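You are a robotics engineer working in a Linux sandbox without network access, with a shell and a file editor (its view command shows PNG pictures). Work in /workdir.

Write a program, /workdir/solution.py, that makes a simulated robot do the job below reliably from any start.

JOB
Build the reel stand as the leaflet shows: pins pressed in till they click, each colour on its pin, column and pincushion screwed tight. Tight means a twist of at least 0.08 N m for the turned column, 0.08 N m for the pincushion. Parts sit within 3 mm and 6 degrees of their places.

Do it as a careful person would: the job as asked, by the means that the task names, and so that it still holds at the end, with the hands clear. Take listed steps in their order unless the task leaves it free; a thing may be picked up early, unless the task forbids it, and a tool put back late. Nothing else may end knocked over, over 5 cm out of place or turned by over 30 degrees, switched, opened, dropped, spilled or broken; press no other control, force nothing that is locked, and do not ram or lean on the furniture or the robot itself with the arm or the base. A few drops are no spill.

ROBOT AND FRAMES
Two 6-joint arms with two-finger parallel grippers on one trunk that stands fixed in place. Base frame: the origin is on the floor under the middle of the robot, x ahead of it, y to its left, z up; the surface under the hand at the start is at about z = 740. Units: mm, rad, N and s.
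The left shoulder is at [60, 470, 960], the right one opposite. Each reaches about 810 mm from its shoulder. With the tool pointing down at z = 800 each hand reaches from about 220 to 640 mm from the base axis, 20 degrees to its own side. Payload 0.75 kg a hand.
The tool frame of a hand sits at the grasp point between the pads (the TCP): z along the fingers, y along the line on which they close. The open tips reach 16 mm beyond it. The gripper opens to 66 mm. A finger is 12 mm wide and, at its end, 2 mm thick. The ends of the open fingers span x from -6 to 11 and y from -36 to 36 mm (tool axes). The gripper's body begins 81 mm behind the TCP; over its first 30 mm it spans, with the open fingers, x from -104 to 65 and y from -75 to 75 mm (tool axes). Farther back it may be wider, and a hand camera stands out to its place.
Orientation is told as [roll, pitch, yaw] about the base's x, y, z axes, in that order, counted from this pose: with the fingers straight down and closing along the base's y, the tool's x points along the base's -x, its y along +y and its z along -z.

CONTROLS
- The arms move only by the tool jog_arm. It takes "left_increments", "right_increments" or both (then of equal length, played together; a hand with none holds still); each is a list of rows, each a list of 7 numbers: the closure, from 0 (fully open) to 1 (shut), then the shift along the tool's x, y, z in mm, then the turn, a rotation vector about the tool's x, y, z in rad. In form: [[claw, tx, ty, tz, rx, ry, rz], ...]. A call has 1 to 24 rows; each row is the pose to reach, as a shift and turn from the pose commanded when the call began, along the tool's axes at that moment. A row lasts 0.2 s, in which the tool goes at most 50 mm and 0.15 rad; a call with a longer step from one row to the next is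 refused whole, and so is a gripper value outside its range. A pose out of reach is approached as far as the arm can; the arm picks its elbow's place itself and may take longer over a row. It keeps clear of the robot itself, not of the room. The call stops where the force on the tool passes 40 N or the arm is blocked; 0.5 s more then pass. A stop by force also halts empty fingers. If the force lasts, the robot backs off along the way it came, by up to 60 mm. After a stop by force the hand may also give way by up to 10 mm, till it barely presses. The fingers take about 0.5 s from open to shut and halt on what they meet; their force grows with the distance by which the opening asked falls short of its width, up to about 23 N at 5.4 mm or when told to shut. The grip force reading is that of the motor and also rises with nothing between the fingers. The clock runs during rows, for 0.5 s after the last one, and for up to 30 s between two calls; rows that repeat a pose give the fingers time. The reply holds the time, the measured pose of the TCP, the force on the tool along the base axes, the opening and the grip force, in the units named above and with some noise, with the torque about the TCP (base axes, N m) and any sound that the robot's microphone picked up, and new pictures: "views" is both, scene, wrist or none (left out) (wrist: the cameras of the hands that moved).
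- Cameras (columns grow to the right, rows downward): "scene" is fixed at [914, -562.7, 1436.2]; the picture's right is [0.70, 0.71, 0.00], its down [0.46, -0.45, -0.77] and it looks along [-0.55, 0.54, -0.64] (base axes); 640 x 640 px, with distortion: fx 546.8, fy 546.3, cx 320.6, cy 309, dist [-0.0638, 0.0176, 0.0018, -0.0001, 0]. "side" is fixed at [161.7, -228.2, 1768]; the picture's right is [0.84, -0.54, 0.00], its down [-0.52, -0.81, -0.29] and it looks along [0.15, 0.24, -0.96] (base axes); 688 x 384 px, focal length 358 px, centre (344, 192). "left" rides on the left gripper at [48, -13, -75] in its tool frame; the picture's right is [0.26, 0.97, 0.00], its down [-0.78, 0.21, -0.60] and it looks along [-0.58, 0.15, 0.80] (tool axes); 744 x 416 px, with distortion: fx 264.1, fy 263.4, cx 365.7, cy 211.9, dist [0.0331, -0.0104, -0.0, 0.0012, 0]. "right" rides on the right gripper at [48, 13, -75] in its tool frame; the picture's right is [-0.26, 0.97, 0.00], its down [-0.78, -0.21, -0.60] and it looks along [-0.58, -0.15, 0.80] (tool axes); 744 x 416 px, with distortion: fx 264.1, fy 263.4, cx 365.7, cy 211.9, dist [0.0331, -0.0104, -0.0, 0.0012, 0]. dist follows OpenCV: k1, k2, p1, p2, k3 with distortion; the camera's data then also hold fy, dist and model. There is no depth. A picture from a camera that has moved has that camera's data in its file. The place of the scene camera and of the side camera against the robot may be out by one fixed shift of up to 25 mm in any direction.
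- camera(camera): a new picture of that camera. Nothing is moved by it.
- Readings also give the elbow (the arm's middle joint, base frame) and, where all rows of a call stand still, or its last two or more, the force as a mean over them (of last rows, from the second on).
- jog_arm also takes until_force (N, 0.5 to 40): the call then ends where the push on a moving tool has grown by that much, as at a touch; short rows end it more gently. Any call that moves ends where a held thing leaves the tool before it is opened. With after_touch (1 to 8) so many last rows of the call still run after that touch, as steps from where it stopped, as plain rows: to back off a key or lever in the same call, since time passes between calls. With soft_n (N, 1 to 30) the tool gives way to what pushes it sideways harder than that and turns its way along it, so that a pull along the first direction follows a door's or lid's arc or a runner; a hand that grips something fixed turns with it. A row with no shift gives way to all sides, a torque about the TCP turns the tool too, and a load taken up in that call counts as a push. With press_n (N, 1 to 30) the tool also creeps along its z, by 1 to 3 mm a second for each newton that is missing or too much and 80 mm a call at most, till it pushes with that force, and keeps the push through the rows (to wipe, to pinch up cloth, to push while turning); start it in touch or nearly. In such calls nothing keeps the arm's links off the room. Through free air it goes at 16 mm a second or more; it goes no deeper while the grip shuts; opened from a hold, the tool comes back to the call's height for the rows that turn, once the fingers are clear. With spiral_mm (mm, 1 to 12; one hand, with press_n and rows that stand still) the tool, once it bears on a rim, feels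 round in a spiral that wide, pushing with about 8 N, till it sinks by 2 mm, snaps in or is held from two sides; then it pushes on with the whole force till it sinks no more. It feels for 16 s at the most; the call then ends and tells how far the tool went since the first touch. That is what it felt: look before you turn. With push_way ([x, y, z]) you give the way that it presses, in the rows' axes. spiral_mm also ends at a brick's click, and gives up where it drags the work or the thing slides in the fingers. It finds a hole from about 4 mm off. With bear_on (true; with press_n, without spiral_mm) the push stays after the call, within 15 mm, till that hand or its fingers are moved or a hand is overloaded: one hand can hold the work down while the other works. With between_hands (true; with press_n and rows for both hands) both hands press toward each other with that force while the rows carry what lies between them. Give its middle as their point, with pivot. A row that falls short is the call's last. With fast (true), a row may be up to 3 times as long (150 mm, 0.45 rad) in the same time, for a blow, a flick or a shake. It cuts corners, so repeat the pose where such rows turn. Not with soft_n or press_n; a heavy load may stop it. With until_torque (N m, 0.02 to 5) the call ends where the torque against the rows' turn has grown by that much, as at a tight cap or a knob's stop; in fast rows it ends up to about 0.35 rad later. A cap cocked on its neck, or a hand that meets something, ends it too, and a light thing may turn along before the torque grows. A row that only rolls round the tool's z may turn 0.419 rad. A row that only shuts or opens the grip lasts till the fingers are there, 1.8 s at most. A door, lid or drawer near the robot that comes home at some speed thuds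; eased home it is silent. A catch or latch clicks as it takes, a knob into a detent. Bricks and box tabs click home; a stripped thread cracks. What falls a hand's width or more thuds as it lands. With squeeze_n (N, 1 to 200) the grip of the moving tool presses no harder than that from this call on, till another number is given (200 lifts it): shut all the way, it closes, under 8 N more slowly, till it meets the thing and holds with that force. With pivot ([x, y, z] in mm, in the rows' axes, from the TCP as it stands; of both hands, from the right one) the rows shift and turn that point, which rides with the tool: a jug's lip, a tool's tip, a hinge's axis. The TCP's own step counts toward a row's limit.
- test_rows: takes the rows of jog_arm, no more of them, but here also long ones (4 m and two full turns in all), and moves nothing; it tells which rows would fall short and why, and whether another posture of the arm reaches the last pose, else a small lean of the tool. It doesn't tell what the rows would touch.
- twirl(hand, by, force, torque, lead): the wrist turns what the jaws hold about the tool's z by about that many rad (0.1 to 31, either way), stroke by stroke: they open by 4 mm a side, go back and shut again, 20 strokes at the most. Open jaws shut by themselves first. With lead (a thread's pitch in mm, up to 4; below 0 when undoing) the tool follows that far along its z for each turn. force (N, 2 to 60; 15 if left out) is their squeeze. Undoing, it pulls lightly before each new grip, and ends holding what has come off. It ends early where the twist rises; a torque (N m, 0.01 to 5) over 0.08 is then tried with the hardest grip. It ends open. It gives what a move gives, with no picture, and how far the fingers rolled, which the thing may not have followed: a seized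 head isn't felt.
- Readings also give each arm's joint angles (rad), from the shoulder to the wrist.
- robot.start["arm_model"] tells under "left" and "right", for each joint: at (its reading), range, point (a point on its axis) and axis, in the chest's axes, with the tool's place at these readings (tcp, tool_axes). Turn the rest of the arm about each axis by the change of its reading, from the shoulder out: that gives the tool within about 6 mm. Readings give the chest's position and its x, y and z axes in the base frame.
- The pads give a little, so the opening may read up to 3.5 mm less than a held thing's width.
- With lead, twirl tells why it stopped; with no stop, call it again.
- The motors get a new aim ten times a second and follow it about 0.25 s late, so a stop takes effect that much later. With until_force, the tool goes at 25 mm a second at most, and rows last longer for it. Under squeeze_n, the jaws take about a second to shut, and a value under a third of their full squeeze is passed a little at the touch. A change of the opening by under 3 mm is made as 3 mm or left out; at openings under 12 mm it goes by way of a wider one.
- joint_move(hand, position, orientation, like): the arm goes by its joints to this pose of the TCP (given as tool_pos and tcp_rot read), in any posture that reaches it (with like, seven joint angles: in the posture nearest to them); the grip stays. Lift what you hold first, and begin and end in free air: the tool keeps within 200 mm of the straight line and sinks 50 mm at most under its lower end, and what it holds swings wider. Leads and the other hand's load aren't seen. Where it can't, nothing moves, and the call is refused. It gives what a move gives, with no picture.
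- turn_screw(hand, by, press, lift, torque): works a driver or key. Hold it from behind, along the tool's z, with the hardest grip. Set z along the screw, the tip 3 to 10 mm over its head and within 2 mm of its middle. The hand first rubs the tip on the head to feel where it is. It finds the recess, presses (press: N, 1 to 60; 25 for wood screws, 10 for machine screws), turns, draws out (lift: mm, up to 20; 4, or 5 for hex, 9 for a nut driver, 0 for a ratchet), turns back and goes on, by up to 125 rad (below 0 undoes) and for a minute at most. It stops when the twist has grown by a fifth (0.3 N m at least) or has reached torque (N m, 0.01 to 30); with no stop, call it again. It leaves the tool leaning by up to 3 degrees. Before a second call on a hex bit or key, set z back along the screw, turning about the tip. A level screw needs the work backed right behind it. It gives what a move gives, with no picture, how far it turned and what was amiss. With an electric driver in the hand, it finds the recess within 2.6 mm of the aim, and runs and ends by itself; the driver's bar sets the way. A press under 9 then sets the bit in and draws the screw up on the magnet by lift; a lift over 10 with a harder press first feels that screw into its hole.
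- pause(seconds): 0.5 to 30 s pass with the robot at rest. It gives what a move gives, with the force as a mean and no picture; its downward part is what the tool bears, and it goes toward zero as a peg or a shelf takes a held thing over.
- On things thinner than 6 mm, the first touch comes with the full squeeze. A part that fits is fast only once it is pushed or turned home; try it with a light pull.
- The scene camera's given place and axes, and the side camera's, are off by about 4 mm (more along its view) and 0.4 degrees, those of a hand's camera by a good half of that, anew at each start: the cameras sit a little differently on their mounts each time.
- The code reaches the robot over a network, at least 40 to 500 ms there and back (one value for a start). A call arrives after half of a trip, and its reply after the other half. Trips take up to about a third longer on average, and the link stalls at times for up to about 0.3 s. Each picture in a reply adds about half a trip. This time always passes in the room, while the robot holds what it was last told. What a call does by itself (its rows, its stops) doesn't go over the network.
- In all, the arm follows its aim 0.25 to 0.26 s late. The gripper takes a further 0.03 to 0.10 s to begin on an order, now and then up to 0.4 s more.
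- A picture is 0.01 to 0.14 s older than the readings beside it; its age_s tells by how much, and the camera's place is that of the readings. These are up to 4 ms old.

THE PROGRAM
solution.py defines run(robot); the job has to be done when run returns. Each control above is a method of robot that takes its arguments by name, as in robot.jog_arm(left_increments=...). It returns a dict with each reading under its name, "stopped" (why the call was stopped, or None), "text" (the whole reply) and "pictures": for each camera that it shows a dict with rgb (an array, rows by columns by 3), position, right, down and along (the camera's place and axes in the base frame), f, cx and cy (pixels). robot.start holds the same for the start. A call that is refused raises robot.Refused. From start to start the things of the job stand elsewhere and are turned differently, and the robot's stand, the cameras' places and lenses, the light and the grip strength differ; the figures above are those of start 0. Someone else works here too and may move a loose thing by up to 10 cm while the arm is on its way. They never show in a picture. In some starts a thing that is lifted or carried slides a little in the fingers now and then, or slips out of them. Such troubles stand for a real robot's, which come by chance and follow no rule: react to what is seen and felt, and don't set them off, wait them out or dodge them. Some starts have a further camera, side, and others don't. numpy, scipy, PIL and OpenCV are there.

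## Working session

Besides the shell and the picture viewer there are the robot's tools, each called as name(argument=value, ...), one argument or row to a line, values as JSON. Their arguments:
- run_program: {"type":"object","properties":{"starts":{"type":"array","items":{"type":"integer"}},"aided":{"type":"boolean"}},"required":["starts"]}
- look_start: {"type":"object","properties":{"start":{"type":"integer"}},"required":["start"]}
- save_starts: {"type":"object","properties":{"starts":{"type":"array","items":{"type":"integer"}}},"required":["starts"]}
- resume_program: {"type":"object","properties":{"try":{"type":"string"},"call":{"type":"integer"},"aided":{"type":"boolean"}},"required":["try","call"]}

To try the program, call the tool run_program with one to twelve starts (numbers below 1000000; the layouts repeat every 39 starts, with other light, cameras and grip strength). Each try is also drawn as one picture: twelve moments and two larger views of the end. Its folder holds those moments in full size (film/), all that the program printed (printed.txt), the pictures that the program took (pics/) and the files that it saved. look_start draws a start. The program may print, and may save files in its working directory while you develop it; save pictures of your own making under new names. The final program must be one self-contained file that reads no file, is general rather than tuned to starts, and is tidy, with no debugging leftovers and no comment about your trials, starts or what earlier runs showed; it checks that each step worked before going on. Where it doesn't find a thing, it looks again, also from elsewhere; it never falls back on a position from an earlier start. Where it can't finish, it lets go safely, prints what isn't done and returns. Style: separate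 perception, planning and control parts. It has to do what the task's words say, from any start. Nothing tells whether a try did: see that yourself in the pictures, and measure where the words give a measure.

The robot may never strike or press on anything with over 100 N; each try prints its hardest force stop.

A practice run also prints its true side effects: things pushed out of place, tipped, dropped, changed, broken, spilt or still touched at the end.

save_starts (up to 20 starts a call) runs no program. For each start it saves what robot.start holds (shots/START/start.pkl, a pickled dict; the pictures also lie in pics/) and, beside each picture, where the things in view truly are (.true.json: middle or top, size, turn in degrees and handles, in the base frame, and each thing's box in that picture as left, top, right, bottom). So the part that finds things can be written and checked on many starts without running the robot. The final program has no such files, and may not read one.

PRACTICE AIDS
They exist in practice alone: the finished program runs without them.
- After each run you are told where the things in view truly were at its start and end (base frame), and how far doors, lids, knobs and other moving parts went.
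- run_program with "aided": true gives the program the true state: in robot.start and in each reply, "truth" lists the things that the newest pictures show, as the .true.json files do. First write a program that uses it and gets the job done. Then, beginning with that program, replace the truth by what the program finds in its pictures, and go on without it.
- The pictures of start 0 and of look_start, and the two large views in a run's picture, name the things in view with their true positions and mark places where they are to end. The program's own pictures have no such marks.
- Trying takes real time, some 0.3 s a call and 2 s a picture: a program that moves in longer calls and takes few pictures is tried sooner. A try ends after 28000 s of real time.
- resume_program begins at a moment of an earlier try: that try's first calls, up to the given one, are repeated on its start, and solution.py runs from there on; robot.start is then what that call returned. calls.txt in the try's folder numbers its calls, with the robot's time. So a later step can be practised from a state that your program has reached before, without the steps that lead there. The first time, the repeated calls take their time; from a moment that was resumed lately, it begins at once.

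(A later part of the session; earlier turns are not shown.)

```bash
cd /workdir; wc -l src/*.py dev/*.py; cat build.sh; nproc; free -g; cat src/a_basics.py src/b_models.py
```

```text
    99 src/a_basics.py
   322 src/b_models.py
   616 src/c_perception.py
   267 src/d_planning.py
   181 src/e_control.py
   439 src/f_job.py
    92 dev/ba.py
    27 dev/c1.py
    24 dev/common.py
    24 dev/data.py
    15 dev/e1.py
    22 dev/e2.py
     8 dev/f1.py
    12 dev/f2.py
     9 dev/f3.py
    54 dev/f4.py
    32 dev/f5.py
    14 dev/fric.py
    22 dev/g1.py
    11 dev/g2.py
     5 dev/g3.py
    10 dev/g4.py
    13 dev/g5.py
     5 dev/g6.py
    41 dev/geo.py
   149 dev/hook.py
    25 dev/k1.py
    18 dev/kerr.py
    45 dev/kerr2.py
    17 dev/lf.py
    34 dev/lib0.py
    59 dev/lib1.py
    29 dev/p1.py
    29 dev/p2.py
    60 dev/q1.py
     5 dev/q2.py
    45 dev/q3.py
    38 dev/r1.py
    11 dev/r2.py
    18 dev/r3.py
    33 dev/r4.py
    30 dev/replay.py
     7 dev/s1.py
    14 dev/s2.py
     9 dev/strokes.py
    13 dev/t1.py
    43 dev/t2.py
    10 dev/v1.py
   208 dev/ve.py
    53 dev/x1.py
    26 dev/x2.py
    32 dev/x3.py
    10 dev/x4.py
    20 dev/x5.py
  3454 total
#!/bin/bash
# build.sh [dev files...]: joins the parts into solution.py
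cd /workdir
python - "$@" <<'P'
import sys,glob
s='\n\n'.join(open(f).read() for f in sorted(glob.glob('src/[a-z]_*.py')))
for f in sys.argv[1:]: s+='\n\n'+open(f).read()
open('solution.py','w').write(s)
P
python -c "import ast;ast.parse(open('/workdir/solution.py').read())" && wc -l solution.py
2
               total        used        free      shared  buff/cache   available
Mem:               3           0           3           0           0           3
Swap:              0           0           0
"""Builds the reel stand with two arms.

The parts of the program: models (shapes of the parts, the hand and the arm), perception (fits the
models to pictures), planning (grips, routes and paths), control (moves the arms) and the job.

Lengths are in mm. Poses are 4x4 matrices in the board frame: its origin lies on the mat under the
middle of the stand's base, x points away from the robot, y to the robot's left and z up.
"""
import itertools
import re
from collections import namedtuple

import cv2
import numpy as np
from scipy.sparse.csgraph import shortest_path
from scipy.spatial import ConvexHull
from scipy.spatial.transform import Rotation

cv2.setNumThreads(1)
UP = np.array([0., 0., 1.])
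EYE = np.eye(3)


class Trouble(Exception):
    """A step did not work out."""


def rot(vector):
    return cv2.Rodrigues(np.asarray(vector, float))[0]


def rotvec(R):
    return Rotation.from_matrix(R).as_rotvec()


def norm(v):
    return np.linalg.norm(v, axis=-1)


def unit(v):
    return v / np.maximum(norm(v), 1e-12)[..., None]


def skew(v):
    return np.cross(EYE, v)


def pose(R=EYE, p=(0, 0, 0)):
    T = np.eye(4)
    T[:3, :3], T[:3, 3] = R, p
    return T


def shift(x=0., y=0., z=0.):
    return pose(p=(x, y, z))


def spin(angle):
    return pose(rot(UP * angle))


def inv(T):
    return pose(T[:3, :3].T, -T[:3, :3].T @ T[:3, 3])


def carry(T, points):
    return np.asarray(points, float) @ T[:3, :3].T + T[:3, 3]


def nudge(T, twist):
    """T shifted by twist[:3] and turned about its own origin by twist[3:]."""
    return pose(rot(twist[3:]) @ T[:3, :3], T[:3, 3] + twist[:3])


def twist_between(start, end):
    return np.r_[end[:3, 3] - start[:3, 3], rotvec(end[:3, :3] @ start[:3, :3].T)]


def swing(a, b):
    """The least rotation that takes the unit vector a to b."""
    axis = np.cross(a, b)
    return rot(unit(axis) * np.arctan2(norm(axis), a @ b))


def angle_between(a, b):
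    return float(np.arctan2(norm(np.cross(a, b)), a @ b))


def wrap(angle):
    return (angle + np.pi) % (2 * np.pi) - np.pi


def spread(shifts, turns, axes=EYE, pivot=(0, 0, 0)):
    """Covariance of a twist, from its deviations along and about the axes through a pivot."""
    A = np.block([[axes, skew(np.asarray(pivot, float)) @ axes], [np.zeros((3, 3)), axes]])
    A = A * np.r_[np.broadcast_to(shifts, 3), np.broadcast_to(turns, 3)]
    return A @ A.T


# ======================================================================================= MODELS

COLOURS = dict(
    mat=(100, 120, 150), table=(139, 121, 101), room=(130, 130, 135), oak=(119, 88, 70),
    walnut=(84, 63, 54), beech=(135, 116, 92), brass=(145, 120, 54), dark=(29, 16, 10),
    velvet=(90, 46, 65), red=(133, 47, 59), yellow=(162, 142, 66), green=(81, 130, 94),
    blue=(72, 110, 184), pink=(172, 95, 135), purple=(110, 85, 160), orange=(156, 99, 61),
    paper=(200, 207, 230), ceiling=(185, 188, 196), finger=(24, 24, 26), polished=(100, 80, 34),
    mirror=(-1, -1, -1))


class Lathe:
    """A turned solid. The profile lists (radius, height, colour up to the next point)."""

    def __init__(self, profile, at=(0, 0)):
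        self.profile = np.array([point[:2] for point in profile], float)
        self.colours = np.array([COLOURS[point[2]] for point in profile[:-1]], float)
        self.at = np.array([*at, 0.])
        middle = (self.profile[:, 1].min() + self.profile[:, 1].max()) / 2
        self.centre = self.at + UP * middle
        self.radius = norm(self.profile - [0, middle]).max()
        self.steps = np.diff(self.profile, axis=0)
        self.normals = unit(self.steps[:, ::-1] * [1, -1])

    def cast(self, eye, rays):
        """Distance, normal and colour where each ray first meets the solid."""
        eye = eye - self.at
        (r, z), (dr, dz) = self.profile[:-1].T, self.steps.T
        flat = np.abs(dz) < 1e-6
        slope = dr / np.where(flat, 1, dz)
        r_eye, rise = r + slope * (eye[2] - z), rays[:, 2:]
        a = (rays[:, :2] ** 2).sum(1)[:, None] - (slope * rise) ** 2
        b = (rays[:, :2] @ eye[:2])[:, None] - r_eye * slope * rise
        c = eye[:2] @ eye[:2] - r_eye ** 2
        with np.errstate(invalid='ignore', divide='ignore'):
            far = np.where(flat, (z - eye[2]) / rise, (-b - np.sign(dz) * np.sqrt(b * b - a * c)) / a)
            r_hit = np.hypot(eye[0] + far * rays[:, :1], eye[1] + far * rays[:, 1:2])
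            share = np.where(flat, (r_hit - r) / dr, (eye[2] + far * rise - z) / dz)
            far = np.where((share >= 0) & (share <= 1) & (far > 0), far, np.inf)
        first, far = far.argmin(1), far.min(1)
        outward = unit(eye[:2] + np.minimum(far, 1e6)[:, None] * rays[:, :2])
        return far, np.c_[outward * self.normals[first, :1], self.normals[first, 1]], self.colours[first]

    def edges(self, eye, pitch):
        """Points and tangents along the rims and the outline, about pitch radians apart."""
        pitch *= max(norm(eye - self.centre), 40)
        eye = eye - self.at
        points, tangents = [], []
        for r, z in self.profile[self.profile[:, 0] > 0]:
            n = int(np.clip(2 * np.pi * r / pitch, 10, 90))
            a = (np.arange(n) + .5) * 2 * np.pi / n
            points.append(np.c_[r * np.cos(a), r * np.sin(a), np.full(n, z)])
            tangents.append(np.c_[-np.sin(a), np.cos(a), np.zeros(n)])
        for (r, z), (dr, dz), (nr, nz) in zip(self.profile, self.steps, self.normals):
            n = int(np.hypot(dr, dz) / pitch + .5)
            grazing = (r - (eye[2] - z) * nz / max(nr, .1)) / (norm(eye[:2]) + 1e-9)
            if nr > .1 and n and abs(grazing) < 1:
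                share = (np.arange(n) + .5) / n
                for a in np.arctan2(eye[1], eye[0]) + np.arccos(grazing) * np.array([1, -1]):
                    points.append(np.c_[np.outer(r + share * dr, [np.cos(a), np.sin(a)]), z + share * dz])
                    tangents.append(np.tile([dr * np.cos(a), dr * np.sin(a), dz], (n, 1)))
        return np.vstack(points) + self.at, unit(np.vstack(tangents))

    def skin(self):
        """Points all over the surface."""
        rings = []
        for start, step in zip(self.profile, self.steps):
            for r, z in start + np.outer(np.arange(0, 1, 1 / np.ceil(norm(step) / 7)), step):
                a = np.linspace(0, 2 * np.pi, int(r) + 3, endpoint=False)
                rings.append(np.c_[r * np.cos(a), r * np.sin(a), np.full(len(a), z)])
        return np.vstack(rings) + self.at


class Hull:
    """A convex solid, given by its corners. A vague one shows no edges to rely on."""

    def __init__(self, corners, colour='dark', vague=False):
        self.corners, self.colour, self.vague = np.array(corners, float), COLOURS[colour], vague
        hull = ConvexHull(self.corners)
        self.planes = np.unique(hull.equations.round(6), axis=0)
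        self.centre = (self.corners.min(0) + self.corners.max(0)) / 2
        self.radius = norm(self.corners - self.centre).max()
        self.tops = self.corners[hull.simplices[hull.equations[:, 2] > .3]]
        self.lines = [self.corners[np.delete(face, k)] for i, face in enumerate(hull.simplices)
                      for k, j in enumerate(hull.neighbors[i])
                      if j > i and hull.equations[i, :3] @ hull.equations[j, :3] < .999]

    def cast(self, eye, rays):
        rate = rays @ self.planes[:, :3].T
        with np.errstate(invalid='ignore', divide='ignore'):
            crossing = -(self.planes[:, :3] @ eye + self.planes[:, 3]) / rate
        enter, leave = np.where(rate < 0, crossing, -np.inf), np.where(rate >= 0, crossing, np.inf).min(1)
        far = np.where((enter.max(1) > 0) & (enter.max(1) < leave), enter.max(1), np.inf)
        return far, self.planes[enter.argmax(1), :3], np.tile(np.array(self.colour, float), (len(rays), 1))

    def edges(self, eye, pitch):
        points, tangents = [np.zeros((0, 3))], [np.zeros((0, 3))]
        for a, b in [] if self.vague else self.lines:
            way = unit(b - a)
            foot = (eye - a) @ way
            off = max(norm(eye - a - foot * way), 40)
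            first, last = np.arctan(-foot / off), np.arctan((norm(b - a) - foot) / off)
            n = int((last - first) / pitch + .5)
            along = foot + off * np.tan(first + (last - first) * (np.arange(n) + .5) / max(n, 1))
            points.append(a + along[:, None] * way)
            tangents.append(np.tile(way, (n, 1)))
        return np.vstack(points), np.vstack(tangents)

    def skin(self):
        """Points all over the faces that look upward, as far as they stand above the mat."""
        points = [np.zeros((0, 3))]
        for a, b, c in self.tops:
            for p, q in np.linspace((a, b), (c, c), int(max(norm(c - a), norm(c - b)) / 9) + 2):
                points.append(np.linspace(p, q, int(norm(q - p) / 9) + 2))
        points = np.vstack(points)
        return points[points[:, 2] > 1]

    def distance(self, points):
        """No more than each point's distance from the solid; below zero inside."""
        return (points @ self.planes[:, :3].T + self.planes[:, 3]).max(-1)


def box(xs, ys, zs, colour='dark', vague=False):
    return Hull(list(itertools.product(xs, ys, zs)), colour, vague)


class Body:
    """A rigid thing: its solids, its pose T (None while not known) and that pose's covariance."""

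    def __init__(self, name, solids, T=None):
        self.name, self.solids, self.T, self.cov = name, solids, T, None
        self.skin = np.vstack([solid.skin() for solid in solids])


class Part(Body):
    """A round part. Its origin is the middle of its underside and z is its axis.

    The pads take it at grip_height, where it is grip_width across. A two-way part may go either
    end up; a keyed one has to end at one turn about its axis.
    """

    def __init__(self, name, solids, grip_height, grip_width, two_way=False, keyed=False):
        super().__init__(name, solids)
        self.radius, self.height = solids[0].profile.max(0)
        self.grip_height, self.grip_width, self.two_way, self.keyed = grip_height, grip_width, two_way, keyed
        self.slim, self.last_seen = self.radius < 5, None

    @property
    def middle(self):
        return carry(self.T, UP * self.height / 2)

    def flipped(self, T):
        return T @ pose(np.diag([-1., 1., -1.]), UP * self.height)


TABLE_TOP = 740.                        # in the robot's base frame
MAT_X, MAT_Y, MAT_THICKNESS = (-205, 115), (-380, 380), 6.
BASE_TOP, BOSS_TOP, STUD_TOP, HOLDER_TOP = 15.4, 25.2, 28.4, 12.1
SHOULDER_OF_COLUMN, TIER_TOP, PEG_CIRCLE, HUB_TOP = 75.9, 4.7, 36.9, 37.6
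BRASS_PEG_TOP, WOODEN_PEG_TOP = 25.2, 17.1
HOLDERS = [(50, 150 + 55 * k) for k in range(4)]
EASEL_HALF_WIDTH = 212

# The leaflet's plan, as signs of x and y from the middle of the stand.
LARGE_REELS = dict(red=(-1, 1), yellow=(-1, -1), green=(1, 1), blue=(1, -1))
SMALL_REELS = dict(pink=(-1, 1), purple=(-1, -1), orange=(1, -1))
THIMBLE_CORNER = (1, 1)


def socket_at(corner):
    return np.array(corner) * 45.


def peg_at(corner):
    return np.array(corner) * PEG_CIRCLE / np.sqrt(2)


def floor_at(points, border=0.):
    """Height of the stand's base, the mat or the table under the points."""
    x, y = points[..., 0], points[..., 1]
    on_mat = (x > MAT_X[0] - border) & (x < MAT_X[1] + border) & (np.abs(y) < MAT_Y[1] + border)
    on_base = np.maximum(np.abs(x), np.abs(y)) < 70 + border
    return np.where(on_base, BASE_TOP, np.where(on_mat, 0., -MAT_THICKNESS))


def make_board():
    solids = [box(MAT_X, MAT_Y, (-MAT_THICKNESS, 0), 'mat'),
              box((-250, 520), (-900, 900), (-40, -MAT_THICKNESS), 'table', vague=True)]
    for a, b in LARGE_REELS.values():
        solids += [box((a * 71.3, a * 77.9), (b * 57, b * 77.9), (0, 5.8), 'beech'),
                   box((a * 57, a * 71.3), (b * 71.3, b * 77.9), (0, 5.8), 'beech')]
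    holder = [(9.9, 0, 'beech'), (9.9, HOLDER_TOP, 'beech'), (3.4, HOLDER_TOP, 'dark'), (3.4, .1, 'dark'), (0, .1)]
    return Body('board', solids + [Lathe(holder, at) for at in HOLDERS], pose())


def make_base():
    slab = [(a * r, b * r, z) for a, b in LARGE_REELS.values()
            for r, z in ((70, 0), (70, BASE_TOP - 1.2), (68.8, BASE_TOP))]
    stud = [(2.4, BASE_TOP, 'brass'), (2.4, STUD_TOP - .7, 'brass'), (1.7, STUD_TOP, 'brass'), (0, STUD_TOP)]
    boss = [(12.4, BASE_TOP, 'walnut'), (12.4, BOSS_TOP - .4, 'walnut'), (12, BOSS_TOP, 'walnut'),
            (3.26, BOSS_TOP, 'dark'), (3.26, 16, 'dark'), (0, 16)]
    plate = box((-64, -52), (-22.3, 22.3), (BASE_TOP - 1, BASE_TOP + .05), 'brass')
    bosses = [Lathe(boss, socket_at(corner)) for corner in LARGE_REELS.values()]
    return Body('base', [Hull(slab, 'oak'), plate, Lathe(stud)] + bosses, pose())


def make_easel():
    section = (0, -MAT_THICKNESS), (152, 258), (190, -MAT_THICKNESS)
    corners = [(x, y, z) for y in (-EASEL_HALF_WIDTH, EASEL_HALF_WIDTH) for x, z in section]
    return Body('easel', [Hull(corners, 'paper', vague=True)])


def make_pin(name):
    profile = [(0, 0), (2.3, 0), (3, .7), (3, 53.9), (1.5, 57), (0, 57)]
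    return Part(name, [Lathe([(*point, 'polished') for point in profile])], 25, 6)


def make_reel(colour):
    r, h, thread, label_out, label_in, bore, grip = ((17, 42, 15.7, 14.95, 4.96, 3.5, 31) if colour in LARGE_REELS
                                                     else (11.5, 28, 10.2, 9.4, 4.4, 3, 19))
    profile = [(bore, 0, 'beech'), (label_in, 0, colour), (label_out, 0, 'beech'), (r, 0, 'beech'),
               (r, 3.3, 'beech'), (thread, 3.3, colour), (thread, h - 3.3, 'beech'), (r, h - 3.3, 'beech'),
               (r, h, 'beech'), (label_out, h, colour), (label_in, h, 'beech'), (bore, h, 'dark'), (bore, 0)]
    return Part(colour + ' reel', [Lathe(profile)], grip, 2 * r, two_way=True)


def make_column():
    wood = [(0, 0), (13.7, 0), (13.7, 2.8), (8.8, 19.8), (12.2, 30.2), (12.2, 57.9), (9.1, 64.9), (12.8, 71.7),
            (12.8, SHOULDER_OF_COLUMN)]
    rod = [(2.85, SHOULDER_OF_COLUMN, 'brass'), (2.85, 122, 'brass'), (1.85, 123, 'brass'), (0, 123)]
    return Part('column', [Lathe([(*point, 'walnut') for point in wood] + rod)], 52, 24.5)


def make_tier():
    disc = [(0, 0, 'oak'), (51.9, 0, 'oak'), (51.9, TIER_TOP, 'oak'), (11.1, TIER_TOP, 'oak'),
            (11.1, HUB_TOP, 'oak'), (3.3, HUB_TOP, 'dark'), (3.3, 1, 'dark'), (0, 1)]
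    brass = [(2.1, TIER_TOP, 'brass'), (2.1, BRASS_PEG_TOP - 1, 'brass'), (1.1, BRASS_PEG_TOP, 'brass'),
             (0, BRASS_PEG_TOP)]
    wooden = [(5.8, TIER_TOP, 'beech'), (5.8, WOODEN_PEG_TOP - .7, 'beech'), (5.1, WOODEN_PEG_TOP, 'beech'),
              (0, WOODEN_PEG_TOP)]
    pegs = [Lathe(brass, peg_at(corner)) for corner in SMALL_REELS.values()] + [Lathe(wooden, peg_at(THIMBLE_CORNER))]
    return Part('upper tier', [Lathe(disc)] + pegs, 26, 22.2, keyed=True)


def make_thimble():
    profile = [(0, 3, 'dark'), (7.3, 3, 'dark'), (7.3, 0, 'mirror'), (9, 0, 'mirror'), (9, 1.6, 'mirror'),
               (8.2, 2.6, 'mirror'), (6.3, 20, 'mirror'), (0, 22)]
    return Part('thimble', [Lathe(profile)], 14, 15)


def make_cushion():
    profile = [(0, 0, 'walnut'), (10.5, 0, 'walnut'), (10.5, 12, 'walnut'), (23.7, 12, 'walnut'),
               (23.7, 22.4, 'walnut'), (20.9, 22.4, 'velvet'), (22.2, 27, 'velvet'), (18.2, 34.7, 'velvet'),
               (11, 38.5, 'velvet'), (0, 40)]
    return Part('pincushion', [Lathe(profile)], 19.5, 47.4)


# The hand, in the tool frame. A finger's y counts from half the opening.
FULL_OPENING = 66.
PAD = np.array([4., 0., 10.])
DOWN = np.diag([-1., 1., -1.])
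FINGER_TIP = [(-1.3, 0, 15.8), (10.5, 0, 16.2), (-1.3, 2.3, 15.5), (8.7, 2.4, 15.5),
              (-24.3, 6.4, -48.4), (-24.3, 27, -46), (21, 27, -46), (22, 6.4, -48)]
FINGER_KNUCKLE = [(16.3 + 11 * np.cos(a), y, -49.5 + 11 * np.sin(a))
                  for a in np.arange(12) * np.pi / 6 for y in (7, 27)]
FINGER_ROOT = list(itertools.product((-26, 18.3), (7, 28), (-81, -47.5)))
FINGER_LINES = np.array([[(9.48, 4.22, 11.29), (15.26, 16.59, -17.33)],
                         [(-2.66, .37, 11.95), (-23.19, 6.04, -45.2)],
                         [(7.33, .1, 16.22), (.95, -.04, 15.95)]])
FINGER = Hull(FINGER_TIP), Hull(FINGER_ROOT + list(itertools.product((28,), (7, 28), (-58, -40))))
PALM = (box((-104, 65), (-75, 75), (-111, -81)), box((30, 65), (-35, 35), (-81, -68)),
        Hull(list(itertools.product((-110, 70), (-75, 75), (-111,))) +
             list(itertools.product((-40, 40), (-45, 45), (-235,)))))
PALM_OUTLINE = np.vstack([np.linspace(*line, 4) for hull in PALM for line in hull.lines])


def make_fingers(opening, tool):
    return Body('fingers', [Hull(np.add(corners, (0, opening / 2, 0)) * (1, side, 1), 'finger', vague=True)
                            for corners in (FINGER_TIP, FINGER_KNUCKLE, FINGER_ROOT) for side in (1, -1)], tool)


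def camera_mount(side):
    """The hand camera's nominal pose in the tool frame; side is 1 on the right and -1 on the left."""
    axes = [[-.2561 * side, -.7758, -.5767], [.9667, -.2055 * side, -.1528 * side], [0, -.5966, .8026]]
    return pose(Rotation.from_matrix(axes).as_matrix(), (47.72, 12.63 * side, -75.15))


# The arm, from its shoulder: waist, shoulder, elbow, forearm roll, wrist pitch and wrist roll.
UPPER_ARM, FOREARM, HAND_LENGTH = np.array([59.55, 0, 300]), 300., 199.7
ELBOW_STRAIGHT = np.arctan2(UPPER_ARM[0], UPPER_ARM[2])
FLANGE_TO_TOOL = np.array([[0, 0, 1.], [0, 1, 0], [-1, 0, 0]])


def forward(q):
    """The tool's pose from the shoulder, and the joints' axes and points on them."""
    waist = rot((0, 0, q[0]))
    elbow = waist @ rot((0, q[1], 0)) @ UPPER_ARM
    forearm = waist @ rot((0, q[1] + q[2] - np.pi / 2, 0))
    wrist = elbow + FOREARM * forearm[:, 0]
    hand = forearm @ rot((q[3], 0, 0)) @ rot((0, q[4], 0))
    axes = np.array([UP, waist[:, 1], waist[:, 1], forearm[:, 0], hand[:, 1], hand[:, 0]])
    points = np.array([np.zeros(3), np.zeros(3), elbow, wrist, wrist, wrist])
    return pose(hand @ rot((q[5], 0, 0)) @ FLANGE_TO_TOOL, wrist + HAND_LENGTH * hand[:, 0]), axes, points


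def inverse(T):
    """The joints that put the tool at T (one pose or a stack); not numbers where it is out of reach."""
    wrist = T[..., :3, 3] - HAND_LENGTH * T[..., :3, 2]
    upper = norm(UPPER_ARM)
    with np.errstate(invalid='ignore'):
        bend = np.arccos((norm(wrist) ** 2 - upper ** 2 - FOREARM ** 2) / (2 * upper * FOREARM))
    waist = np.arctan2(wrist[..., 1], wrist[..., 0])
    lean = (np.arctan2(norm(wrist[..., :2]), wrist[..., 2]) -
            np.arctan2(FOREARM * np.sin(bend), upper + FOREARM * np.cos(bend)))
    c, s, cw, sw = np.sin(lean + bend), -np.cos(lean + bend), np.cos(waist), np.sin(waist)
    forearm = np.stack([np.stack([cw * c, sw * c, -s], -1), np.stack([-sw, cw, 0 * cw], -1),
                        np.stack([cw * s, sw * s, c], -1)], -2)
    M = forearm @ T[..., :3, :3] @ FLANGE_TO_TOOL.T
    return np.stack([waist, lean - ELBOW_STRAIGHT, bend + ELBOW_STRAIGHT, np.arctan2(M[..., 1, 0], -M[..., 2, 0]),
                     np.arccos(np.clip(M[..., 0, 0], -1, 1)), np.arctan2(M[..., 0, 1], M[..., 0, 2])], -1)
```

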